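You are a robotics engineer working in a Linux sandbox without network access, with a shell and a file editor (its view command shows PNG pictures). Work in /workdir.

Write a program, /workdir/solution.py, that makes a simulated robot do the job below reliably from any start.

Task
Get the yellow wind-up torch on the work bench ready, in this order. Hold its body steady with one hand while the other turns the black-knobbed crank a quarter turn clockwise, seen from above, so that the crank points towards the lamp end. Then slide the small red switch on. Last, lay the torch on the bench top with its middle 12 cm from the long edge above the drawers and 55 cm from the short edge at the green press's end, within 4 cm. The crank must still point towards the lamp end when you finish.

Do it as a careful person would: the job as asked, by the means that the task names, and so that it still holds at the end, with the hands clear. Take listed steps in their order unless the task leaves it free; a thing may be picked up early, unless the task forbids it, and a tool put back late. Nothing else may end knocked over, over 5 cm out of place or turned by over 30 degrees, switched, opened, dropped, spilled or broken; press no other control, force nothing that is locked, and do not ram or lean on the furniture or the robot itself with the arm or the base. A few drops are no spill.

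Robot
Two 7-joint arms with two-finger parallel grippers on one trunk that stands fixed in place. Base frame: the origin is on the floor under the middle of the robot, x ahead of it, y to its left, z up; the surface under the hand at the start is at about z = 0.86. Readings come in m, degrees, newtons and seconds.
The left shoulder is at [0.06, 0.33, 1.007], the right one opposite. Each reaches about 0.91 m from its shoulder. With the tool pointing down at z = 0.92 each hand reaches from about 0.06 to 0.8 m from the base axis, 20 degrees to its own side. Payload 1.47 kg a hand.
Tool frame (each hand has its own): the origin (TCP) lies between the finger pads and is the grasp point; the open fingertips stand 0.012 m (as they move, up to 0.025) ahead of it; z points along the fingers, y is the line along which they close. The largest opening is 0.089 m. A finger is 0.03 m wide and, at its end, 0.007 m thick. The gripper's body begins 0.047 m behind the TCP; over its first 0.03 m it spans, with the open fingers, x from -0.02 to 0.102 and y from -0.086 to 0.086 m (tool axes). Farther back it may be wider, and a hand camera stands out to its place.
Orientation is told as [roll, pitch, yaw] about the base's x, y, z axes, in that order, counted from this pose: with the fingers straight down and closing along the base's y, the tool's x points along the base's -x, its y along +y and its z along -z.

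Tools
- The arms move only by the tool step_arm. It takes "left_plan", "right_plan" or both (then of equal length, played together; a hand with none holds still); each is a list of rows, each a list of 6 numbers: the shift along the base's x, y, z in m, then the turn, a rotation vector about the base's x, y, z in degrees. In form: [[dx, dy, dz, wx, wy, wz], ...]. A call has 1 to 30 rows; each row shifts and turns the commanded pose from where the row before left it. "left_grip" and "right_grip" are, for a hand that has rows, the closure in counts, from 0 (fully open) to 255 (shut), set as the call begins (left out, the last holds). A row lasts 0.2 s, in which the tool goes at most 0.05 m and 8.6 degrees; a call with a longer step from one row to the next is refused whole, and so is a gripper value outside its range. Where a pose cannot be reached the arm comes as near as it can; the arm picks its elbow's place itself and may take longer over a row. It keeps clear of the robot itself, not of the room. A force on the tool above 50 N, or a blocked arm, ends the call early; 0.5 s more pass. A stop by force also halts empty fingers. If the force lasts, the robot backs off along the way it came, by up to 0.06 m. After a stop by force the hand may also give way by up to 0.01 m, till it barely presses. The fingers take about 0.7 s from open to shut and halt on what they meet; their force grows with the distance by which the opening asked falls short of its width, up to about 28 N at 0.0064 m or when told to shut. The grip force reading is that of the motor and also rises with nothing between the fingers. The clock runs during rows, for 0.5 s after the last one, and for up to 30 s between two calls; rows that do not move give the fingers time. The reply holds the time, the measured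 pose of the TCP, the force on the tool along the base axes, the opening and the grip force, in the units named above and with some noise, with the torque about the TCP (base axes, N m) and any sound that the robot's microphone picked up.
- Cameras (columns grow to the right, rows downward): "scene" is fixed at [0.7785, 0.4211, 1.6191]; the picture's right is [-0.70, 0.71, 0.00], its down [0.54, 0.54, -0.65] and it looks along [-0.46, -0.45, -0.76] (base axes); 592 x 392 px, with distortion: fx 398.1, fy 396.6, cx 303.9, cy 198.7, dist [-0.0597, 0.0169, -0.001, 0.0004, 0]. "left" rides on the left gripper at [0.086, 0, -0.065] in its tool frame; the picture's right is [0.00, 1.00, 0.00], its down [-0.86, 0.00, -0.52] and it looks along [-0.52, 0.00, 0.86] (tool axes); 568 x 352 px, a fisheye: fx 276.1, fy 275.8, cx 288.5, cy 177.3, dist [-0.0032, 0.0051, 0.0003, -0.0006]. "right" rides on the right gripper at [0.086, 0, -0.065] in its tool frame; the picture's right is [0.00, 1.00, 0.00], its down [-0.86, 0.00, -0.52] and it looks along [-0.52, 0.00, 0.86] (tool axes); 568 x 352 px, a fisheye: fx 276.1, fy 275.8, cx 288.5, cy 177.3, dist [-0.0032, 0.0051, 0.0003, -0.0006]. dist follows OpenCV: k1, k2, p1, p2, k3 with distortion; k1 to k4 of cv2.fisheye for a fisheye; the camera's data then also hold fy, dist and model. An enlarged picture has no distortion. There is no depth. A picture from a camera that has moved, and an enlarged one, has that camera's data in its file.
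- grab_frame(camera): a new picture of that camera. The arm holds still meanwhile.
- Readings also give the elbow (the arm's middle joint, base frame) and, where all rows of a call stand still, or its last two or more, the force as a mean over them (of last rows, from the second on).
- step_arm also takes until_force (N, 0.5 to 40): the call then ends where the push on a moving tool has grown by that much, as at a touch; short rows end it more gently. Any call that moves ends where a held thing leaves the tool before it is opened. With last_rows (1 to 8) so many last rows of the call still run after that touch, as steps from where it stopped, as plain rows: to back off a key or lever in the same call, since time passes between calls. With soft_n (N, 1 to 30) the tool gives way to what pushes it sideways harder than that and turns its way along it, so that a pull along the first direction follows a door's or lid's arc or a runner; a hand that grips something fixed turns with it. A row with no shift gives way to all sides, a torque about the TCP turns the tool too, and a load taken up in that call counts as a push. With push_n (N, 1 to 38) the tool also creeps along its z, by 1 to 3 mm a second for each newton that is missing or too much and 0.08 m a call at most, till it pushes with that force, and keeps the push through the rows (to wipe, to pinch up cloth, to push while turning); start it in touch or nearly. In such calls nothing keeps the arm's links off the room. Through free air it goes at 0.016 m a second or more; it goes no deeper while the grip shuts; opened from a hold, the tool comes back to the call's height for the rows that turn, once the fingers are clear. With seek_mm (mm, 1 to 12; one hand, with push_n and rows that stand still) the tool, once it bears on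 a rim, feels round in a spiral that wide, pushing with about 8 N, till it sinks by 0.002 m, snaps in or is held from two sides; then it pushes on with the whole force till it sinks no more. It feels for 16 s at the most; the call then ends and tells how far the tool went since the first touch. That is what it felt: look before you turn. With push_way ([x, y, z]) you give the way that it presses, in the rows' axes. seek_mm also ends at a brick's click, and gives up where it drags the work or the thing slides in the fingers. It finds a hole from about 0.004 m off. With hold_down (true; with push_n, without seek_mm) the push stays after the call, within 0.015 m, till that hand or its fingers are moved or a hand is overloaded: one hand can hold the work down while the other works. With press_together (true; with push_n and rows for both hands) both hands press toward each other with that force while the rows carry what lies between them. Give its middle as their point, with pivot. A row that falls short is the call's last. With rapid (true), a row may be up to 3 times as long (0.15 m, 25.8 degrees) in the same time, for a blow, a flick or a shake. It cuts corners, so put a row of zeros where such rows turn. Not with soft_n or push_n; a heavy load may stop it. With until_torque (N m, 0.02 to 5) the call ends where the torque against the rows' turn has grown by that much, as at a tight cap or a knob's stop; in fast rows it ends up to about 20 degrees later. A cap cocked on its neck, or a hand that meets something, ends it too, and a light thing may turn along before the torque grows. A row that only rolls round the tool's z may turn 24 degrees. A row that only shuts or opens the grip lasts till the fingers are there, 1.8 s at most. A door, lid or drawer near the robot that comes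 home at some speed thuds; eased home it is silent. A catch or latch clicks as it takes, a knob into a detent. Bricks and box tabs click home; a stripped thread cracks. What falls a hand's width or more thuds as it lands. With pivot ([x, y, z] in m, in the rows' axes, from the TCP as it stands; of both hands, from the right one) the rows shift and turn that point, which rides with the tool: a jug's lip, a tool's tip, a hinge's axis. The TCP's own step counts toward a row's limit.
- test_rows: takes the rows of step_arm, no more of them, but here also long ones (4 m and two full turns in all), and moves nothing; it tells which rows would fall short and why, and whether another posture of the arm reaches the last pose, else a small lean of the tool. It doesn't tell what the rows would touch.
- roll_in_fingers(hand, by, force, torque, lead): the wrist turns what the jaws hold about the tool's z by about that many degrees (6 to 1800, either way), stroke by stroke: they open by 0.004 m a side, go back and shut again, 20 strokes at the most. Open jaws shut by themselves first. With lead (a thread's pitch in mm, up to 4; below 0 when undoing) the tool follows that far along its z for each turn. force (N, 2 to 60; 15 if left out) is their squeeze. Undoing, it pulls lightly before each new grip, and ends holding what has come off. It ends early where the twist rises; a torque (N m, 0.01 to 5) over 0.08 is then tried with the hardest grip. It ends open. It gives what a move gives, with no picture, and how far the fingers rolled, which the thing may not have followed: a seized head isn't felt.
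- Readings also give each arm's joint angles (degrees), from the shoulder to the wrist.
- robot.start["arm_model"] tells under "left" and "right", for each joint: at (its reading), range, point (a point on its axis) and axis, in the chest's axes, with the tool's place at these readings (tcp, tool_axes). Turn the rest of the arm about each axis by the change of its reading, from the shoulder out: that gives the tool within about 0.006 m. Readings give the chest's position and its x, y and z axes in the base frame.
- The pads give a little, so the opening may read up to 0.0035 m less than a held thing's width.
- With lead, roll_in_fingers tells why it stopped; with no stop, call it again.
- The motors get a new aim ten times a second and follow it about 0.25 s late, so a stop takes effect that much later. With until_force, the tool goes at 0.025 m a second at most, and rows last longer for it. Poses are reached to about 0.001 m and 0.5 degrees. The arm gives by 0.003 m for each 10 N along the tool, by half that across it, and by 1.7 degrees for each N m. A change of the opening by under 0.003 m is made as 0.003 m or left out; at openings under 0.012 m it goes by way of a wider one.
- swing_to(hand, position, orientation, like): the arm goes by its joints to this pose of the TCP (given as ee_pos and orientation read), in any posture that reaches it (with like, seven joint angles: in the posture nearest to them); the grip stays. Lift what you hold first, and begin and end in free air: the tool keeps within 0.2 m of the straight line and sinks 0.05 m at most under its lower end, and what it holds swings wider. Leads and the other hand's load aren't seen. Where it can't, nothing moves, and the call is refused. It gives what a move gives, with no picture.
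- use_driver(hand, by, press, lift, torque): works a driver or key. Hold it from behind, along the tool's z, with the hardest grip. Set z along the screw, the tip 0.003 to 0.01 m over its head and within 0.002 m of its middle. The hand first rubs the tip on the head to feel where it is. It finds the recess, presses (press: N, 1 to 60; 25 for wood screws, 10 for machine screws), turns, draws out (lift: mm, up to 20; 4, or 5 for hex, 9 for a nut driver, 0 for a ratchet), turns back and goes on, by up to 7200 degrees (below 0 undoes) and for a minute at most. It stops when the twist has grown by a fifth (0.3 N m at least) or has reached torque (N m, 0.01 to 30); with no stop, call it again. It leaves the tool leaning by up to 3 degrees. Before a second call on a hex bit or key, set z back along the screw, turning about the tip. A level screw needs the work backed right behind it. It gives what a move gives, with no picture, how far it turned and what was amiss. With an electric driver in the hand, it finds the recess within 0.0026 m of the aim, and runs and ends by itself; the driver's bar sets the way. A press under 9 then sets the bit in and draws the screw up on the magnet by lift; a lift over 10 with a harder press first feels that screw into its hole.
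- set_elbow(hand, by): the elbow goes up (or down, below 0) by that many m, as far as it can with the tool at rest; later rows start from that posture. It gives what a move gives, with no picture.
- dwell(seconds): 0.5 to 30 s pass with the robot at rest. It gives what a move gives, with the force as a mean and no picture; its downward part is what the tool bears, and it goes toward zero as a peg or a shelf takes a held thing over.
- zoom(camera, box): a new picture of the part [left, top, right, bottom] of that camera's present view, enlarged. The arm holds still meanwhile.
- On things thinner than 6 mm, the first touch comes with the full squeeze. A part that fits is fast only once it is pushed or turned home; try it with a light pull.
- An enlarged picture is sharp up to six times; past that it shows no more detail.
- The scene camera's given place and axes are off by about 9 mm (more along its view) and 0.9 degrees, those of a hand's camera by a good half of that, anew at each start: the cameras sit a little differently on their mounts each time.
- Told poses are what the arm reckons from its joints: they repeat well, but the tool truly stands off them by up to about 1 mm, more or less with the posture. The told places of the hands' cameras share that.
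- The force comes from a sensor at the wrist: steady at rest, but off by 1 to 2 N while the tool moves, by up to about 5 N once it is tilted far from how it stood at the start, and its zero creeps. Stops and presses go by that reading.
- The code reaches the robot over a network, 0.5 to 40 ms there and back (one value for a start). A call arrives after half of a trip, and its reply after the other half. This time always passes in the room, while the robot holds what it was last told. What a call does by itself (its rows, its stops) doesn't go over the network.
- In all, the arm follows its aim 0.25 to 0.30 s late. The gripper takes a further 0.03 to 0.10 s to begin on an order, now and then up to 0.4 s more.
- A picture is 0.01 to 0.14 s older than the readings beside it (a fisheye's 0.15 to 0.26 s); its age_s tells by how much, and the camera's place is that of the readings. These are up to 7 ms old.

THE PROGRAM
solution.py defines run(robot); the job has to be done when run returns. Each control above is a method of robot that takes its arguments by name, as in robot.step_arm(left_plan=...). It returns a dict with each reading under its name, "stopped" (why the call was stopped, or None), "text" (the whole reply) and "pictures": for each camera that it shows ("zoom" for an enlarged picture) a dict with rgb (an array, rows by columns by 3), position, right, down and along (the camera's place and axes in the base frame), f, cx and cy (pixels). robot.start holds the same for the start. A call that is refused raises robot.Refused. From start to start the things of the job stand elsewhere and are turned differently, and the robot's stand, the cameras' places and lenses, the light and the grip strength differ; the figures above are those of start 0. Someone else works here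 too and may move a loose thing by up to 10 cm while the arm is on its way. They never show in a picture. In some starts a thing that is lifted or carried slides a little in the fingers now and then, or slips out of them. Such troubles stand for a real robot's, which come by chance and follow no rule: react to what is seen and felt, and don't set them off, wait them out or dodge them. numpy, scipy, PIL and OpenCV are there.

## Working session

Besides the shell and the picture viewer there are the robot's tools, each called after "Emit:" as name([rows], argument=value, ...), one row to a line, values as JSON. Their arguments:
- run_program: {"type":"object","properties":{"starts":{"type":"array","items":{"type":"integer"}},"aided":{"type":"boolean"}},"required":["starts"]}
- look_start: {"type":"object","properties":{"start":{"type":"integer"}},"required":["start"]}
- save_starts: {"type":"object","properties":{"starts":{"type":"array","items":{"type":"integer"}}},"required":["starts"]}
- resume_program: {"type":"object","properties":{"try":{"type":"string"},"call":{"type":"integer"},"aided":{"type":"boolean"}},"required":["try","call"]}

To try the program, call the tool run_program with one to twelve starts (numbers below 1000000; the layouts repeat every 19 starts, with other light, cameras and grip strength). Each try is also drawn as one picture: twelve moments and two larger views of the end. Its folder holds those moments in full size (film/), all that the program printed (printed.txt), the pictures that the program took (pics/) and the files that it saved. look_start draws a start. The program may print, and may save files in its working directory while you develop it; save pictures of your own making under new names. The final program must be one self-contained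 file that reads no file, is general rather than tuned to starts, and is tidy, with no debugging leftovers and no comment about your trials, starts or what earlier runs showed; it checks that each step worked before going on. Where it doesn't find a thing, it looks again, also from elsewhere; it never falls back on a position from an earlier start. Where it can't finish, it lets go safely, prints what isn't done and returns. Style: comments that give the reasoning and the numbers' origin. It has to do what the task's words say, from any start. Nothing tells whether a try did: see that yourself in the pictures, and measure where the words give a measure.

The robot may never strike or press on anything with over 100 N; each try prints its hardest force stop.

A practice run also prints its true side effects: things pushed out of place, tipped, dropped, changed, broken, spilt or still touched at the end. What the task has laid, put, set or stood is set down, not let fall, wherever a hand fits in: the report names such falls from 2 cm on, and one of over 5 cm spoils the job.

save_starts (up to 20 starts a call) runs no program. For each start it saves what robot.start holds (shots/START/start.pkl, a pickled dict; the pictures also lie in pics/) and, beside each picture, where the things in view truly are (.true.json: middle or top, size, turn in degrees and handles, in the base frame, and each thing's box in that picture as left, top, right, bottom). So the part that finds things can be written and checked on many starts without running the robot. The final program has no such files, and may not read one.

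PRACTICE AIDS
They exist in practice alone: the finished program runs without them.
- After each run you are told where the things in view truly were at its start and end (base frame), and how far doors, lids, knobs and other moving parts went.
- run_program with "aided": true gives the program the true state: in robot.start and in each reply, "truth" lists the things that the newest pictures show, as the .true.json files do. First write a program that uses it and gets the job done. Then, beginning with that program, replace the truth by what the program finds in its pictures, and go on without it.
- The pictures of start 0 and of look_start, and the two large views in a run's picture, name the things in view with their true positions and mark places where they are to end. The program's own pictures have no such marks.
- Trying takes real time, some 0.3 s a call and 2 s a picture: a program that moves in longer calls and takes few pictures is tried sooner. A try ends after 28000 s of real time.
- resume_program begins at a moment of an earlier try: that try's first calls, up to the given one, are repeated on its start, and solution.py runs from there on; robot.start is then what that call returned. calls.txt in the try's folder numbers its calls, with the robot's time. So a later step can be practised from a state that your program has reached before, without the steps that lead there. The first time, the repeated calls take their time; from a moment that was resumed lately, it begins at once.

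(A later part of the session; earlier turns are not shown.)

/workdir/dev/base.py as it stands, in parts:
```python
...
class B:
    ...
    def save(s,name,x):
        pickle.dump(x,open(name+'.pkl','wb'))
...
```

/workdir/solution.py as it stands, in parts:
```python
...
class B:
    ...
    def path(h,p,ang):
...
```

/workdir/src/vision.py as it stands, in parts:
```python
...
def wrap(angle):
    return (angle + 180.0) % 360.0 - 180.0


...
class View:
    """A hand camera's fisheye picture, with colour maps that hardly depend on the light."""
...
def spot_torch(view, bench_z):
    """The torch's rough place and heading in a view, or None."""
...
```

```bash
cd /workdir && ls -la . src dev runs 2>/dev/null | head -80 && cat src/vision.py
```

```text
.:
total 40
drwxr-xr-x  9 agent agent 4096 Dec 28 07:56 .
drwxr-xr-x 22 root  root  4096 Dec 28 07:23 ..
drwxr-xr-x  2 agent agent 4096 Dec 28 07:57 dev
drwxr-xr-x  2 agent agent 4096 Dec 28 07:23 pics
drwxr-xr-x  8 agent agent 4096 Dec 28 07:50 runs
drwxr-xr-x 61 agent agent 4096 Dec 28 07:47 shots
-rw-r--r--  1 agent agent 3764 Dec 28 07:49 solution.py
drwxr-xr-x  2 agent agent 4096 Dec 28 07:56 src
drwxr-xr-x  3 agent agent 4096 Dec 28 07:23 start0
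drwxr-xr-x  2 agent agent 4096 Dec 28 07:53 view

dev:
total 48
drwxr-xr-x 2 agent agent 4096 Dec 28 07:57 .
drwxr-xr-x 9 agent agent 4096 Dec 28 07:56 ..
-rw-r--r-- 1 agent agent 2065 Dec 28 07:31 base.py
-rw-r--r-- 1 agent agent  654 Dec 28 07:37 col.py
-rw-r--r-- 1 agent agent 1795 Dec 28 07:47 col2.py
-rw-r--r-- 1 agent agent 4863 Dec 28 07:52 fitdims.py
-rw-r--r-- 1 agent agent 5567 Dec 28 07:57 fitdims2.py
-rw-r--r-- 1 agent agent 1349 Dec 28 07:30 survey.py
-rw-r--r-- 1 agent agent 1151 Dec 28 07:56 t_vis.py
-rw-r--r-- 1 agent agent 1053 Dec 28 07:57 t_vis2.py

runs:
total 32
drwxr-xr-x 8 agent agent 4096 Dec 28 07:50 .
drwxr-xr-x 9 agent agent 4096 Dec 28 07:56 ..
drwxr-xr-x 4 agent agent 4096 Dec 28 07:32 002_start9
drwxr-xr-x 4 agent agent 4096 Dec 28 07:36 003_start9
drwxr-xr-x 4 agent agent 4096 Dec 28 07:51 006_start13
drwxr-xr-x 4 agent agent 4096 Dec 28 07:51 006_start23
drwxr-xr-x 4 agent agent 4096 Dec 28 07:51 006_start5
drwxr-xr-x 4 agent agent 4096 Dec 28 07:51 006_start56

src:
total 24
drwxr-xr-x 2 agent agent  4096 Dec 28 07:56 .
drwxr-xr-x 9 agent agent  4096 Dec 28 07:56 ..
-rw-r--r-- 1 agent agent 14040 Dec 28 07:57 vision.py
"""Get the wind-up torch ready: turn its crank, slide its switch on, lay it in place.

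The left hand holds and carries the torch, the right hand works crank and switch. The torch
is first set square before the robot, tail to the left, because only then is there room for
both hands. Every step is measured afterwards with a hand camera and repeated if need be.

Lengths are in metres, angles in degrees, forces in newtons.
"""
from dataclasses import dataclass, replace

import cv2
import numpy as np
from scipy.ndimage import map_coordinates
from scipy.optimize import least_squares
from scipy.spatial.transform import Rotation

UP = np.array([0.0, 0.0, 1.0])
BENCH_Z = 0.86  # from the robot's description; checked by the cameras


class Unfinished(Exception):
    """A step can't be done; the message says why."""


def wrap(angle):
    return (angle + 180.0) % 360.0 - 180.0


def heading(angle):
    """The level unit vector at this angle from the base's x."""
    return np.array([np.cos(np.radians(angle)), np.sin(np.radians(angle)), 0.0])


def about_z(angle):
    return np.column_stack([heading(angle), heading(angle + 90), UP])


def tool_axes(angles):
    """The tool's axes (columns) for [roll, pitch, yaw], counted from fingers straight down."""
    return Rotation.from_euler("xyz", angles, degrees=True).as_matrix() @ np.diag([-1, 1, -1])


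# ---------------------------------------------------------------------------- the torch
# Its own frame: origin on the bench under its middle, x towards the tail, z up.
# All sizes are measured from close pictures of it.

BODY_WIDTH = 0.052
CRANK_AXLE = np.array([0.0275, 0.0, 0.0])
CRANK_RADIUS = 0.040
KNOB_WIDTH, KNOB_FOOT, KNOB_TOP = 0.0196, 0.0565, 0.078
SWITCH_OFF = np.array([-0.0357, -0.008, 0.0])  # it slides along +y
SWITCH_WIDTH, SWITCH_TOP, SWITCH_TRAVEL = 0.0114, 0.0476, 0.012
MIDDLE = np.array([0.0, 0.0, 0.04])  # where cameras aim


def sphere(count=300):
    """Directions spread evenly over the sphere, by the golden angle."""
    k = np.arange(count) + 0.5
    z, turn = 1 - 2 * k / count, k * np.pi * (3 - np.sqrt(5))
    return np.column_stack([np.sqrt(1 - z * z) * np.cos(turn), np.sqrt(1 - z * z) * np.sin(turn), z])


def rounded_box(low, high, rounding):
    low, high, out = np.array(low), np.array(high), sphere()
    return np.where(out > 0, high - rounding, low + rounding) + rounding * out


def rounded_cylinder(centre, axis, radius, length, rounding):
    axis, out = np.array(axis), sphere()
    radial = out - np.outer(out @ axis, axis)
    radial /= np.linalg.norm(radial, axis=1, keepdims=True)
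    ends = np.outer(np.sign(out @ axis) * (length / 2 - rounding), axis)
    return np.array(centre) + ends + radial * (radius - rounding) + rounding * out


# Surface points of each convex part. Arm and knob are given about the axle, pointing along x.
SHAPES = {
    "body": rounded_box([-0.0523, -BODY_WIDTH / 2, 0], [0.0675, BODY_WIDTH / 2, 0.0402], 0.0125),
    "lamp": rounded_cylinder([-0.0585, 0, 0.0233], [1, 0, 0], 0.0225, 0.018, 0.003),
    "switch": rounded_box([-SWITCH_WIDTH / 2, -SWITCH_WIDTH / 2, 0.04],
                          [SWITCH_WIDTH / 2, SWITCH_WIDTH / 2, SWITCH_TOP], 0.001),
    "arm": rounded_box([-0.008, -0.007, 0.050], [CRANK_RADIUS + 0.006, 0.007, KNOB_FOOT], 0.001),
    "knob": rounded_cylinder([CRANK_RADIUS, 0, (KNOB_FOOT + KNOB_TOP) / 2], UP,
                             KNOB_WIDTH / 2, KNOB_TOP - KNOB_FOOT, 0.0022),
}


@dataclass(frozen=True)
class Torch:
    pos: np.ndarray      # origin in the base frame
    yaw: float           # heading of the tail
    crank: float = 90.0  # clockwise turn still wanted till the crank points at the lamp
    slide: float = 0.0   # how far the switch has gone towards "on"

    def place(self, points, part="body"):
        """Points given in a part's own frame, in the base frame."""
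        points = np.asarray(points, float)
        if part in ("arm", "knob"):
            points = points @ about_z(180 + self.crank).T + CRANK_AXLE
        elif part == "switch":
            points = points + SWITCH_OFF + [0, self.slide, 0]
        return points @ about_z(self.yaw).T + self.pos

    def shifted(self, step):
        """This torch changed by [x, y, z in mm, yaw, crank in degrees, slide in mm]."""
        return Torch(self.pos + step[:3] / 1000, wrap(self.yaw + step[3]),
                     wrap(self.crank + step[4]), self.slide + step[5] / 1000)


# ---------------------------------------------------------------------------- seeing

class View:
    """A hand camera's fisheye picture, with colour maps that hardly depend on the light."""

    def __init__(self, picture, position):
        self.lens = picture
        self.position = position
        self.axes = np.array([picture["right"], picture["down"], picture["along"]])
        image = cv2.GaussianBlur(picture["rgb"].astype(np.float32), (0, 0), 0.7)
        red, green, blue = np.moveaxis(image, 2, 0)
        total = red + green + blue + 20  # the 20 keeps the grain of black things out
        value = image.max(axis=2)
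        bright = np.percentile(value, 75)
        self.maps = {
            "yellow": (green - blue) / total,  # floor 0.02, wood 0.10, torch 0.24
            "red": (red - green) / total,      # wood 0.08, switch 0.4
            "dark": 1 - value / bright,        # wood 0, black plastic 0.75
            # Blur drags the edge of a ratio towards the darker side, but not that of a difference.
            "yellow edge": (green - blue) / bright,
            "red edge": (red - green) / bright,
        }

    def project(self, points):
        """Pixels of base-frame points, by OpenCV's fisheye model."""
        x, y, z = np.moveaxis((points - self.position) @ self.axes.T, -1, 0)
        off_axis = np.maximum(np.hypot(x, y), 1e-9)
        angle = np.arctan2(off_axis, z)
        bent = angle * np.polyval([*self.lens["dist"][3::-1], 1.0], angle ** 2) / off_axis
        return np.stack([self.lens["cx"] + self.lens["f"] * bent * x,
                         self.lens["cy"] + self.lens["fy"] * bent * y], axis=-1)

    def read(self, colour, pixels):
        """A colour map at these pixels; NaN outside the picture."""
        return map_coordinates(self.maps[colour], [pixels[..., 1], pixels[..., 0]],
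                               order=1, cval=np.nan)

    def at(self, colour, points):
        return self.read(colour, self.project(points))


class Plan:
    """A square grid on a level plane, on which a view is redrawn as seen from above."""

    def __init__(self, centre, half, cell):
        steps = np.arange(-half, half, cell)
        self.cell = cell
        self.points = np.stack(np.meshgrid(steps, steps, [0.0]), axis=-1)[:, :, 0] + centre


YELLOW = 0.165  # midway between the wood and the torch


def likeness(view, centres, yaw):
    """How much each of these places looks like a torch with this heading, from 0 to 1."""
    def share(colour, points, low, high):
        seen = view.at(colour, centres[:, None] + np.array(points) @ about_z(yaw).T)
        return np.nan_to_num(np.clip((seen - low) / (high - low), 0, 1))

    rim = [[x, y, 0.033] for x in (-0.04, -0.02, 0, 0.02, 0.04, 0.055) for y in (-0.019, 0.019)]
    around = [[x, y, 0.02] for x in (-0.04, 0, 0.04) for y in (-0.044, 0.044)] + [[0.085, 0, 0.02]]
    lamp = [[-0.059, y, 0.043] for y in (-0.01, 0, 0.01)]
    slot = [SWITCH_OFF + [0, slide, 0.045] for slide in (0, SWITCH_TRAVEL / 2, SWITCH_TRAVEL)]
    return (2 * share("yellow", rim, 0.13, 0.19).mean(axis=1)
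            + 1 - share("yellow", around, 0.13, 0.19).mean(axis=1)
            + share("dark", lamp, 0.2, 0.5).mean(axis=1)
            + share("red", slot, 0.15, 0.27).max(axis=1)) / 5


def spot_torch(view, bench_z):
    """The torch's rough place and heading in a view, or None."""
    plan = Plan(np.array([*view.position[:2], bench_z + 0.03]), 0.7, 0.004)
    yellow = (view.at("yellow", plan.points) > YELLOW) & (view.at("dark", plan.points) < 0.6)
    # Closing by 28 mm joins what the crank and glare cut apart.
    yellow = cv2.morphologyEx(yellow.astype(np.uint8), cv2.MORPH_CLOSE, np.ones((7, 7), np.uint8))
    count, labels, stats, _ = cv2.connectedComponentsWithStats(yellow)
    # Other yellow things lie on the bench, but none also has a black end and a red switch.
    best_score, best = 0.7, None
    for label in range(1, count):
        if not 0.0015 < stats[label, cv2.CC_STAT_AREA] * plan.cell ** 2 < 0.014:  # 0.006 from above
            continue
        middle = np.array([*plan.points[labels == label].mean(axis=0)[:2], bench_z])
        centres = Plan(middle, 0.028, 0.004).points.reshape(-1, 3)
        for yaw in range(-180, 180, 6):
            scores = likeness(view, centres, yaw)
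            if scores.max() > best_score:
                best_score, best = scores.max(), Torch(centres[scores.argmax()], yaw)
    return best


def spot_controls(view, torch):
    """The torch with the crank angle and switch place that suit the view best."""
    knob = 0.6 * (SHAPES["knob"] - SHAPES["knob"].mean(axis=0)) + SHAPES["knob"].mean(axis=0)
    lamp = cv2.convexHull(view.project(torch.place(SHAPES["lamp"])).astype(np.float32))

    def darkness(crank):
        pixels = view.project(replace(torch, crank=crank).place(knob[::10], "knob"))
        clear = [cv2.pointPolygonTest(lamp, tuple(pixel), False) < 0 for pixel in pixels]
        return np.nansum(view.read("dark", pixels[clear]))

    def redness(slide):
        return np.nansum(view.at("red", replace(torch, slide=slide).place(SHAPES["switch"], "switch")))

    return replace(torch, crank=max(range(-180, 180, 3), key=darkness),
                   slide=max(np.linspace(0, SWITCH_TRAVEL, 7), key=redness))


# For each part: the colour map that falls at its outline, by how much at least (a quarter of
# the usual step), how many outline points are tested, and the parts that may hide or blur them.
OUTLINES = {
    "body": ("yellow edge", 0.06, 60, ("lamp", "switch", "arm", "knob")),
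    "lamp": ("dark", 0.15, 24, ("body", "switch", "knob")),
    "switch": ("red edge", 0.08, 16, ("lamp", "arm", "knob")),
    "knob": ("dark", 0.15, 20, ("lamp", "arm")),
}


def find_edges(view, torch, reach):
    """Match each part's expected outline with the sharpest edge within reach (mm) of it.

    Gives the picture's scale (pixels per mm) and, for each part, the matched model points,
    their edge pixels, the outline's normals there, and how many points were tested.
    """
    scale = view.lens["f"] / (1000 * np.linalg.norm(torch.place(MIDDLE) - view.position))
    corners, hulls = {}, {}
    for part, shape in SHAPES.items():
        # Outlines are convex only without the fisheye's bending, so the hull is taken there.
        local = (torch.place(shape, part) - view.position) @ view.axes.T
        flat = (local[:, :2] / local[:, 2:]).astype(np.float32)
        corners[part] = shape[cv2.convexHull(flat, returnPoints=False)[:, 0]]
        hulls[part] = view.project(torch.place(corners[part], part)).astype(np.float32)

    edges = {}
    for part, (colour, least, count, hiders) in OUTLINES.items():
        ring = np.vstack([corners[part], corners[part][:1]])
        along = np.r_[0, np.cumsum(np.linalg.norm(np.diff(view.project(torch.place(ring, part)), axis=0), axis=1))]
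        marks = (np.arange(count) + 0.5) / count * along[-1]
        points, ahead = (np.column_stack([np.interp(marks + lead, along, axis) for axis in ring.T])
                         for lead in (0, 0.1))
        pixels = view.project(torch.place(points, part))
        tangents = view.project(torch.place(ahead, part)) - pixels
        normals = tangents[:, ::-1] * [1, -1] / np.linalg.norm(tangents, axis=1, keepdims=True)
        in_sight = np.array([all(cv2.pointPolygonTest(hulls[other], tuple(pixel), True) < -1.5 * scale
                                 for other in hiders) for pixel in pixels])

        offsets = np.arange(-reach * scale - 0.5, reach * scale + 0.5, 0.125)
        line = pixels[:, None] + offsets[None, :, None] * normals[:, None]
        fall = np.nan_to_num(view.read(colour, line - normals[:, None]) - view.read(colour, line + normals[:, None]))
        peak = fall.argmax(axis=1)
        found = in_sight & (fall.max(axis=1) > least) & (peak > 0) & (peak < len(offsets) - 1)
        edges[part] = (points[found], line[np.arange(count), peak][found], normals[found], in_sight.sum())
    return scale, edges


def misfits(view, torch, scale, edges):
    """For each part, how far (mm) the model's outline lies off the matched edges."""
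    return {part: np.sum((view.project(torch.place(points, part)) - pixels) * normals, axis=1) / scale
            for part, (points, pixels, normals, _) in edges.items()}


def fit_outline(view, torch, reaches):
    """Draw the model onto the edges in ever narrower searches.

    The height is free too, as the apparent size tells it. Also gives the share of each
    part's outline that was met within 1 mm, a pixel and a half from close by.
    """
    for reach in reaches:
        scale, edges = find_edges(view, torch, reach)

        def residuals(step):
            # The weak pull on the step only pins what the picture doesn't show.
            return np.concatenate([*misfits(view, torch.shifted(step), scale, edges).values(), step / 30])

        torch = torch.shifted(least_squares(residuals, np.zeros(6), loss="cauchy",
                                            f_scale=max(0.4, reach / 4), max_nfev=15).x)
    shares = {part: np.sum(np.abs(off) < 1.0) / max(edges[part][3], 6)
              for part, off in misfits(view, torch, scale, edges).items()}
    return torch, shares


def measure_torch(view, bench_z):
    """The torch with its crank and switch as a close view shows them, or None."""
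    torch = spot_torch(view, bench_z)
    if torch is None:
        return None, None
    torch, _ = fit_outline(view, spot_controls(view, torch), (8, 5))
    torch, shares = fit_outline(view, spot_controls(view, torch), (4, 2.5, 1.5))
    return torch, shares
```

```bash
cd /workdir && cat dev/base.py && cat solution.py | tail -80 && cat dev/t_vis.py
```

```text
import pickle, numpy as np, cv2
from scipy.spatial.transform import Rotation as Rot
R0=np.diag([-1.,1,-1])
def Rof(o): return Rot.from_euler('xyz',o,degrees=True).as_matrix()@R0
def oof(R): return Rot.from_matrix(R@R0).as_euler('xyz',degrees=True)
def Rz(a): return Rot.from_euler('z',a,degrees=True).as_matrix()
def Ry(a): return Rot.from_euler('y',a,degrees=True).as_matrix()
class B:
    def __init__(s,robot):
        s.r=robot; s.last=robot.start; s.n=0
    def pose(s,h): return np.array(s.last[h+'_ee_pos']),Rof(s.last[h+'_orientation'])
    def go(s,h,p,R=None,grip=None,step=0.04,ang=8,rv=None,**kw):
        p0,Rn=s.pose(h)
        if rv is None: rv=np.zeros(3) if R is None else Rot.from_matrix(R@Rn.T).as_rotvec(degrees=True)
        rv=np.array(rv,float)
        d=np.array(p)-p0
        n=int(max(1,np.ceil(np.linalg.norm(d)/step),np.ceil(np.linalg.norm(rv)/ang)))
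        rows=[list(map(float,np.r_[d/n,rv/n]))]*n
        while rows:
            a={h+'_plan':rows[:30]}; rows=rows[30:]
            if grip is not None: a[h+'_grip']=grip
            s.last=s.r.step_arm(**a,**kw)
            if s.last['stopped']: break
        s.say(h)
        return s.last
    def say(s,h):
        L=s.last
        print(h,'t',L['time_s'],L[h+'_ee_pos'],L[h+'_orientation'],'F',L[h+'_ft_force'],'T',L[h+'_wrist_torque'],'w',L[h+'_width'],L[h+'_grasp_force'],'q',L[h+'_joint angles'],L['stopped'],list(L.get('pictures',{})))
    def save(s,name,x):
        pickle.dump(x,open(name+'.pkl','wb'))
def project(c,P):
    d=np.atleast_2d(P)-c['position']
    x,y,z=d@c['right'],d@c['down'],d@c['along']
    if c.get('model')=='fisheye':
        r=np.hypot(x,y);t=np.arctan2(r,z);k=c['dist']
        td=t*(1+k[0]*t**2+k[1]*t**4+k[2]*t**6+k[3]*t**8);s=td/np.maximum(r,1e-9)
        a,b=x*s,y*s
    else:
        a,b=x/z,y/z
        if c.get('model')=='radial':
            k=c['dist'];r2=a*a+b*b;g=1+k[0]*r2+k[1]*r2**2+k[4]*r2**3
            a,b=a*g+2*k[2]*a*b+k[3]*(r2+2*a*a),b*g+k[2]*(r2+2*b*b)+2*k[3]*a*b
    return np.c_[c['cx']+c['f']*a,c['cy']+c.get('fy',c['f'])*b]
import pickle, numpy as np, cv2
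from scipy.spatial.transform import Rotation as Rot
R0=np.diag([-1.,1,-1])
def Rof(o): return Rot.from_euler('xyz',o,degrees=True).as_matrix()@R0
def oof(R): return Rot.from_matrix(R@R0).as_euler('xyz',degrees=True)
def Rz(a): return Rot.from_euler('z',a,degrees=True).as_matrix()
def Ry(a): return Rot.from_euler('y',a,degrees=True).as_matrix()
class B:
    def __init__(s,robot):
        s.r=robot; s.last=robot.start; s.n=0
    def pose(s,h): return np.array(s.last[h+'_ee_pos']),Rof(s.last[h+'_orientation'])
    def go(s,h,p,R=None,grip=None,step=0.04,ang=8,rv=None,**kw):
        p0,Rn=s.pose(h)
        if rv is None: rv=np.zeros(3) if R is None else Rot.from_matrix(R@Rn.T).as_rotvec(degrees=True)
        rv=np.array(rv,float)
        d=np.array(p)-p0
        n=int(max(1,np.ceil(np.linalg.norm(d)/step),np.ceil(np.linalg.norm(rv)/ang)))
        rows=[list(map(float,np.r_[d/n,rv/n]))]*n
        while rows:
            a={h+'_plan':rows[:30]}; rows=rows[30:]
            if grip is not None: a[h+'_grip']=grip
            s.last=s.r.step_arm(**a,**kw)
            if s.last['stopped']: break
        s.say(h)
        return s.last
    def say(s,h):
        L=s.last
        print(h,'t',L['time_s'],L[h+'_ee_pos'],L[h+'_orientation'],'F',L[h+'_ft_force'],'T',L[h+'_wrist_torque'],'w',L[h+'_width'],L[h+'_grasp_force'],'q',L[h+'_joint angles'],L['stopped'],list(L.get('pictures',{})))
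    def save(s,name,x):
        pickle.dump(x,open(name+'.pkl','wb'))
def project(c,P):
    d=np.atleast_2d(P)-c['position']
    x,y,z=d@c['right'],d@c['down'],d@c['along']
    if c.get('model')=='fisheye':
        r=np.hypot(x,y);t=np.arctan2(r,z);k=c['dist']
        td=t*(1+k[0]*t**2+k[1]*t**4+k[2]*t**6+k[3]*t**8);s=td/np.maximum(r,1e-9)
        a,b=x*s,y*s
    else:
        a,b=x/z,y/z
        if c.get('model')=='radial':
            k=c['dist'];r2=a*a+b*b;g=1+k[0]*r2+k[1]*r2**2+k[4]*r2**3
            a,b=a*g+2*k[2]*a*b+k[3]*(r2+2*a*a),b*g+k[2]*(r2+2*b*b)+2*k[3]*a*b
    return np.c_[c['cx']+c['f']*a,c['cy']+c.get('fy',c['f'])*b]
def run(robot):
    b=B(robot)
    T={t['name']:t for t in robot.start['truth']}
    c=np.array(T['wind-up torch']['centre']); yaw=T['wind-up torch']['yaw']
    shots=[]
    def path(h,p,ang):
        p0=np.array(b.last[h+'_ee_pos']); a0=np.array(b.last[h+'_orientation'],float)
        lo=-45 if h=='left' else -315
        a0[2]=(a0[2]-lo)%360+lo
        p=np.array(p);ang=np.array(ang,float)
        n=int(max(1,np.ceil(np.linalg.norm(p-p0)/0.04),np.ceil(np.linalg.norm(ang-a0)/7.5)))
        rows=[]
        for k in range(n):
            Ra,Rb=Rof(a0+(ang-a0)*k/n),Rof(a0+(ang-a0)*(k+1)/n)
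            rows.append([float(v) for v in np.r_[(p-p0)/n,Rot.from_matrix(Rb@Ra.T).as_rotvec(degrees=True)]])
        rows+=[[0]*6]*3
        while rows:
            b.last=robot.step_arm(**{h+'_plan':rows[:30]}); rows=rows[30:]
        b.say(h)
    def view(h,hy,pitch,dist=0.21):
        R=Rof([0,pitch,hy])
        along=R@np.array([-0.40,0,0.9165]); campos=c+[0,0,0.02]-along*dist
        path(h,campos-R@np.array([0.086,0,-0.065]),[0,pitch,hy])
        g=robot.grab_frame(camera=h); cam=g['pictures'][h]
        u=project(cam,c+[0,0,0.02])[0];half=120
        z=robot.zoom(camera=h,box=[int(u[0]-half),int(max(0,u[1]-half)),int(u[0]+half),int(u[1]+half)])
        shots.append(dict(hand=h,ori=b.last[h+'_orientation'],pos=b.last[h+'_ee_pos'],full=cam,zoom=z['pictures']['zoom']))
    path('right',[0.3,-0.35,1.2],[0,0,0])
    for hy,pitch in [(0,0),(0,30),(90,30),(90,-15),(180,0),(180,25),(260,0)]: view('left',hy,pitch)
    path('left',[0.3,0.35,1.2],[0,0,90])
    for hy,pitch in [(0,0),(0,30),(-90,30),(-90,-15),(-180,0),(-180,25),(-270,0)]: view('right',hy,pitch)
    b.save('shots',(T,shots))
import pickle,sys,time,json
sys.path.insert(0,'src')
from vision import *
np.set_printoptions(precision=1,suppress=True,linewidth=170)
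for n in (23,5,56,13):
    T,S=pickle.load(open(f'runs/006_start{n}/shots.pkl','rb'))
    c=np.array(T['wind-up torch']['centre']);c[2]=0.86
    for h in('left','right'):
        A=[];b=[]
        for v in S:
            if v['hand']!=h: continue
            R=tool_axes(v['ori']);t0=time.process_time()
            view=View(v['full'],np.array(v['pos'])+R@[0.086,0,-0.065])
            t,sh=measure_torch(view,0.86)
            if t is None: print('none');continue
            print(n,h[0],np.array(v['ori']),R.T@(t.pos-c)*1000,'yaw %.1f crank %.1f slide %.1f'%(wrap(t.yaw-T['wind-up torch']['yaw']),t.crank,t.slide*1000),{k:round(float(x),2) for k,x in sh.items()},'%.2fs'%(time.process_time()-t0))
            A.append(np.c_[np.eye(3),R]);b.append((t.pos-c)*1000)
        for sel in ([0,2,3,4],[0,2,4],[0,2,3,4,5,6]):
            AA=np.vstack([A[i] for i in sel]);bb=np.concatenate([b[i] for i in sel]);x=np.linalg.lstsq(AA,bb,rcond=None)[0]
            print('   ',sel,x,'maxres',np.abs(AA@x-bb).max().round(2))
```

View /workdir/start0/pics/000_scene.png

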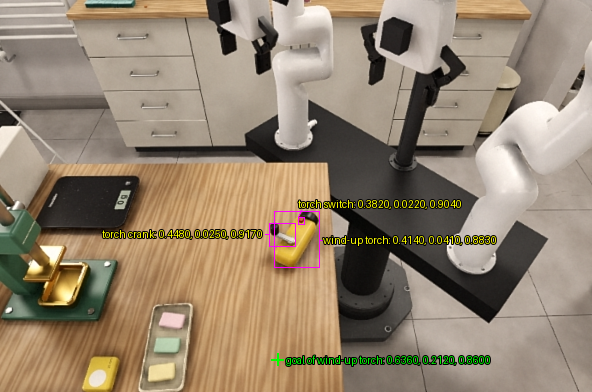

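```bash
cd /workdir && ls shots/0 pics | head -30; python3 -c "
import pickle,json
s=pickle.load(open('shots/0/start.pkl','rb'))
print(s.keys())
print({k:(v if k!='rgb' else v.shape) for k,v in s['pictures']['left'].items()})
print(s['arm_model'])
"; ls shots/0/* | head; cat runs/006_start23/calls.txt | head; ls runs/006_start23
```

```text
pics:

shots/0:
pics
start.pkl
dict_keys(['stopped', 'text', 'time_s', 'left_ee_pos', 'left_orientation', 'left_ft_force', 'left_wrist_torque', 'left_width', 'left_grasp_force', 'left_joint angles', 'left_elbow', 'right_ee_pos', 'right_orientation', 'right_ft_force', 'right_wrist_torque', 'right_width', 'right_grasp_force', 'right_joint angles', 'right_elbow', 'chest position', 'chest axes', 'pictures', 'arm_model'])
{'position': array([0.1981, 0.1464, 1.3281]), 'right': array([-0.0013,  1.    , -0.0011]), 'down': array([0.8559, 0.0016, 0.517 ]), 'along': array([ 5.170e-01, -3.000e-04, -8.559e-01]), 'f': 276.1, 'cx': 288.5, 'cy': 177.3, 'fy': 275.8, 'dist': array([-0.0032,  0.0051,  0.0003, -0.0006]), 'model': 'fisheye', 'age_s': 0.216, 'rgb': (352, 568, 3)}
{'left': {'at': [45.21, -22.75, -3.65, 88.06, -1.56, 114.66, -138.81], 'range': [[-175.0, 175.0], [-116.0, 118.0], [-175.0, 175.0], [-3.0, 181.0], [-175.0, 175.0], [-95.0, 178.0], [-175.0, 175.0]], 'point': [[0.06, 0.33, 0.0], [0.06, 0.33, 0.0], [-0.0198, 0.4104, 0.2702], [0.0166, 0.3785, 0.2905], [0.228, 0.1963, 0.5037], [0.228, 0.1963, 0.5037], [0.2851, 0.1463, 0.4066]], 'axis': [[0.0, 0.0, -1.0], [0.7097, 0.7045, 0.0], [0.2724, -0.2744, -0.9222], [0.6668, 0.7448, -0.0246], [-0.684, 0.5986, -0.4169], [0.6586, 0.7525, 0.0001], [0.0002, -0.0004, 1.0]], 'slides': [False, False, False, False, False, False, False], 'tcp': [0.2851, 0.1463, 0.2568], 'tool_axes': [[-1.0, 0.0, 0.0002],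 [0.0, 1.0, 0.0004], [-0.0002, 0.0004, -1.0]]}, 'right': {'at': [59.2, -13.72, -20.58, 83.99, -5.1, 108.79, -142.45], 'range': [[-175.0, 175.0], [-116.0, 118.0], [-175.0, 175.0], [-3.0, 181.0], [-175.0, 175.0], [-95.0, 178.0], [-175.0, 175.0]], 'point': [[0.06, -0.33, 0.0], [0.06, -0.33, 0.0], [0.0244, -0.3897, 0.2846], [0.0647, -0.3581, 0.2963], [0.3062, -0.1813, 0.4799], [0.3062, -0.1813, 0.4799], [0.3666, -0.135, 0.3829]], 'axis': [[0.0, 0.0, 1.0], [-0.859, 0.5121, 0.0], [-0.1215, -0.2038, 0.9714], [-0.6293, 0.7727, 0.0834], [0.7506, 0.5766, 0.3227], [-0.6089, 0.7932, -0.0007], [0.0009, -0.0002, -1.0]], 'slides': [False, False, False, False, False, False, False], 'tcp': [0.3667, -0.135, 0.2331], 'tool_axes': [[-1.0, 0.0007, -0.0009], [0.0007, 1.0, -0.0002], [0.0009, -0.0002, -1.0]]}}
shots/0/start.pkl

shots/0/pics:
000_left.json
000_left.png
000_left.true.json
000_right.json
000_right.png
000_right.true.json
000_scene.json
1 2.6 s step_arm
2 5.6 s step_arm
3 5.6 s grab_frame
4 5.6 s zoom
5 7.2 s step_arm
6 7.2 s grab_frame
7 7.2 s zoom
8 11.0 s step_arm
9 11.0 s grab_frame
10 11.0 s zoom
calls.txt
film
film.png
pics
printed.txt
shots.pkl
solution.py
```

```bash
cd /workdir && cat > dev/t_spot.py <<'E'
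import pickle,sys,time,json
sys.path.insert(0,'src')
from vision import *
np.set_printoptions(precision=1,suppress=True,linewidth=170)
for n in range(59):
    s=pickle.load(open(f'shots/{n}/start.pkl','rb'))
    T={}
    for c in('scene','left','right'):
        j=json.load(open(f'shots/{n}/pics/000_{c}.true.json'))
        for t in (j if isinstance(j,list) else j['things']): T[t['name']]=t
    c=np.array(T['wind-up torch']['centre'])
    out=[]
    for h in('left','right'):
        t0=time.process_time()
        t=spot_torch(View(s['pictures'][h],s['pictures'][h]['position']),0.86)
        out.append('none' if t is None else '%s %5.0f %.2fs'%((t.pos-c)[:2]*1000,wrap(t.yaw-T['wind-up torch']['yaw']),time.process_time()-t0))
    print(n,(c[:2]*1000).round(),round(T['wind-up torch']['yaw']),'|',' | '.join(out))
E
python3 dev/t_spot.py; cat shots/0/pics/000_left.true.json | head -c 2500
```

```text
0 [414.  41.] 18 | [ 1.9 -7.9]     6 0.21s | [-5.7  4. ]     0 0.39s
1 [476.  45.] -132 | [-9.6 -4. ]     0 0.22s | [-4.2 -8.2]     6 0.41s
2 [346. -84.] 161 | [-1.6  1.7]     7 0.20s | [11.4  5.3]     7 0.29s
3 [421.  45.] -136 | [-5.8 13.4]     4 0.30s | [-4.2 -3.5]    -2 0.39s
4 [500.  -7.] -176 | [-8.1  6. ]     2 0.23s | [2.4 0.7]    -4 0.37s
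5 [482.  88.] -107 | [-11.8   4.2]    -7 0.29s | [-4.  -1.2]     5 0.31s
6 [431. -32.] -86 | [-8.7  3.3]   -10 0.22s | [ 0.2 -5.4]     2 0.41s
7 [492.  21.] -25 | [-9.6  2.8]     1 0.27s | [ 1.1 -9.3]    -5 0.28s
8 [ 327. -119.] 113 | [-2.9  6.1]     1 0.26s | [ 3.9 -2.5]     1 0.39s
9 [449.  30.] 78 | [ 2.2 -1.5]     0 0.31s | [-6.3  0.1]     0 0.32s
10 [388. -61.] 66 | [ -3.6 -10.9]     0 0.32s | [ 3.8 -0.1]     6 0.31s
11 [319. -20.] 29 | [2.6 5.6]     1 0.21s | [9.2 3.6]     1 0.41s
12 [427. -49.] -48 | [ 1.2 -4.2]     6 0.24s | [5.1 3.9]     6 0.37s
13 [314. -82.] -19 | [ 0.9 -7.1]     1 0.22s | [4.4 1.5]     1 0.36s
14 [473.  49.] 49 | [-18.1   1.1]     5 0.31s | [-3.9 -0.1]    -1 0.40s
15 [ 366. -123.] 26 | [-1.  -1.7]    -2 0.23s | [-1.8  1.6]    -2 0.28s
16 [342. -35.] -163 | [-11.1   8.4]    -5 0.39s | [-0.6  7.1]     1 0.49s
17 [360. -86.] -48 | [ 3.4 -3.2]    -6 0.24s | [ -3.4 -11. ]     6 0.37s
18 [478. 137.] -100 | [-10.9  -4.5]    -8 0.31s | [-1.5 11.8]     4 0.31s
19 [414.  41.] 18 | [ 3.1 -2.6]     6 0.22s | [-3.7 -2.5]     0 0.40s
20 [476.  45.] -132 | [-5.1  6.4]     0 0.20s | [-7.  -2.4]     0 0.28s
21 [346. -84.] 161 | [-7.3  7.6]     1 0.19s | [-0.5 -7.1]     1 0.37s
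22 [421.  45.] -136 | [-5.  11.9]     4 0.22s | [-5.7  2.6]    -2 0.40s
23 [500.  -7.] -176 | [ 2.1 -1.4]    -4 0.33s | [ -8.2 -10.2]     2 0.39s
24 [482.  88.] -107 | [-14.2   8.5]    -7 0.30s | [ 4.3 -8.5]     5 0.33s
25 [431. -32.] -86 | [-5.7 -2.7]     2 0.24s | [-2.2 -7.5]    -4 0.30s
26 [492.  21.] -25 | [ 3.8 -2.9]     1 0.37s | [-4.8 -5.5]    -5 0.37s
27 [ 327. -119.] 113 | [ 2.3 11.9]     1 0.22s | [-2.2  0.9]     7 0.31s
28 [449.  30.] 79 | [-7.6 -2.3]    -1 0.24s | [ 6.9 -0.2]    -1 0.37s
29 [388. -61.] 66 | [ 7.3 -8. ]     0 0.21s | [-2.4 -2.5]     0 0.31s
30 [319. -20.] 29 | [1.1 1. ]     1 0.22s | [ 2.  -6.5]     1 0.32s
31 [427. -49.] -48 | [  2.3 -17. ]     0 0.21s | [-2.3 -3.2]     6 0.37s
32 [314. -82.] -19 | [-3.3 -4.8]     1 0.22s | [5.4 5. ]     1 0.30s
33 [473.  49.] 49 | [-15.6   3. ]    11 0.31s | [-12.3  -9. ]    -1 0.37s
34 [ 366. -123.] 26 | [-6.1  3. ]     4 0.26s | [-4.4  1. ]     4 0.27s
35 [342. -35.] -163 | [-6.3 -1. ]     1 0.37s | [-4.4 -7. ]     1 0.31s
36 [360. -86.] -48 | [ 5.2 -4.6]    -6 0.23s | [-8.1 -8.9]     0 0.33s
37 [478. 137.] -100 | [-13.9  -2.6]    -2 0.22s | [1.8 1.2]     4 0.47s
38 [414.  41.] 18 | [-11.1  -8.5]     0 0.23s | [ 3.  -4.5]     6 0.42s
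39 [476.  45.] -132 | [-0.6  3.9]     0 0.29s | [-0.9 -3.5]     0 0.29s
40 [346. -84.] 161 | [ 5.8 12.9]     1 0.28s | [ 0.  -3.4]     1 0.30s
41 [421.  45.] -136 | [-0.3  1. ]     4 0.39s | [-15.2  -4.1]    -2 0.38s
42 [500.  -7.] -176 | [-11.6   4.4]     2 0.27s | [7.4 0. ]    -4 0.30s
43 [482.  88.] -107 | [-10.2   3.2]     5 0.22s | [-5.1 -0.4]    -1 0.30s
44 [431. -32.] -86 | [-5.5  3.1]    -4 0.22s | [ 4.4 -0.9]     2 0.36s
45 [492.  21.] -25 | [ 7.  -2.5]     1 0.30s | [13.   6.4]     1 0.38s
46 [ 327. -119.] 113 | [-8.1  2.7]     1 0.22s | [-4.8 -8. ]     1 0.37s
47 [449.  30.] 78 | [2.9 1.4]     0 0.25s | [ 2.2 -1.3]     6 0.33s
48 [388. -61.] 66 | [-2.8  0.1]     0 0.29s | [ 8.6 -0.8]     0 0.31s
49 [319. -20.] 29 | [-2.6 -5.7]     1 0.22s | [7.  2.5]     7 0.41s
50 [427. -49.] -48 | [-1.3  1.7]     0 0.22s | [-8.   0.3]     6 0.38s
51 [314. -82.] -19 | [ 5.7 -0.6]     1 0.32s | [-1.2  1.4]     1 0.41s
52 [473.  49.] 49 | [-4.   1.3]    -1 0.20s | [0.3 0.1]    -1 0.36s
53 [ 366. -123.] 26 | [-4.4 -2.7]    -2 0.20s | [2.1 2.7]    10 0.30s
54 [342. -35.] -163 | [2.3 7.1]     1 0.30s | [4.7 1.3]     1 0.40s
55 [360. -86.] -48 | [-5.7  0.9]     0 0.20s | [-12.8  -6.4]     6 0.29s
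56 [478. 137.] -100 | [-7.1  8. ]    -2 0.22s | [-20.5  -8.4]    -2 0.30s
57 [414.  41.] 18 | [0.3 2.8]     6 0.24s | [-5.3  7. ]     0 0.36s
58 [476.  45.] -132 | [1.1 6.4]     6 0.28s | [-15.8  -9.6]     0 0.47s
{"time_s": 0.0, "things": [{"name": "wind-up torch", "centre": [0.414, 0.041, 0.883], "size": [0.135, 0.052, 0.046], "yaw": 18.0, "tilt": 0, "foot_top_z": [0.86, 0.906], "box": [198, 113, 252, 188]}, {"name": "torch crank", "centre": [0.448, 0.025, 0.917], "handles": [[0.452, 0.011, 0.928]], "moves": "turns", "axis": [0.0, 0.0, -1.0], "pivot": [0.44, 0.049, 0.9], "now": 0.0, "shut_open": [0.0, 360.0], "box": [201, 166, 235, 191]}, {"name": "torch switch", "centre": [0.382, 0.022, 0.904], "handles": [[0.382, 0.022, 0.906]], "moves": "slides", "axis": [-0.31, 0.95, 0.0], "now": -0.0, "shut_open": [0.0, 0.012], "box": [207, 137, 215, 146]}, {"name": "bench top", "top": [0.958, 0.527, 0.86], "size": [1.8, 0.22], "yaw": 45.0}]}
```

```bash
cd /workdir && python3 -c "
from PIL import Image
ns=[0,3,7,23,41,56]
W,H=568,352
im=Image.new('RGB',(W*2,H*len(ns)//1))
for i,n in enumerate(ns):
    for j,h in enumerate(['left','right']):
        im.paste(Image.open(f'shots/{n}/pics/000_{h}.png'),(j*W,i*H))
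im.resize((W*2*3//4,H*len(ns)*3//4)).save('view/starts.png')
"
```

```text
(no output)
```

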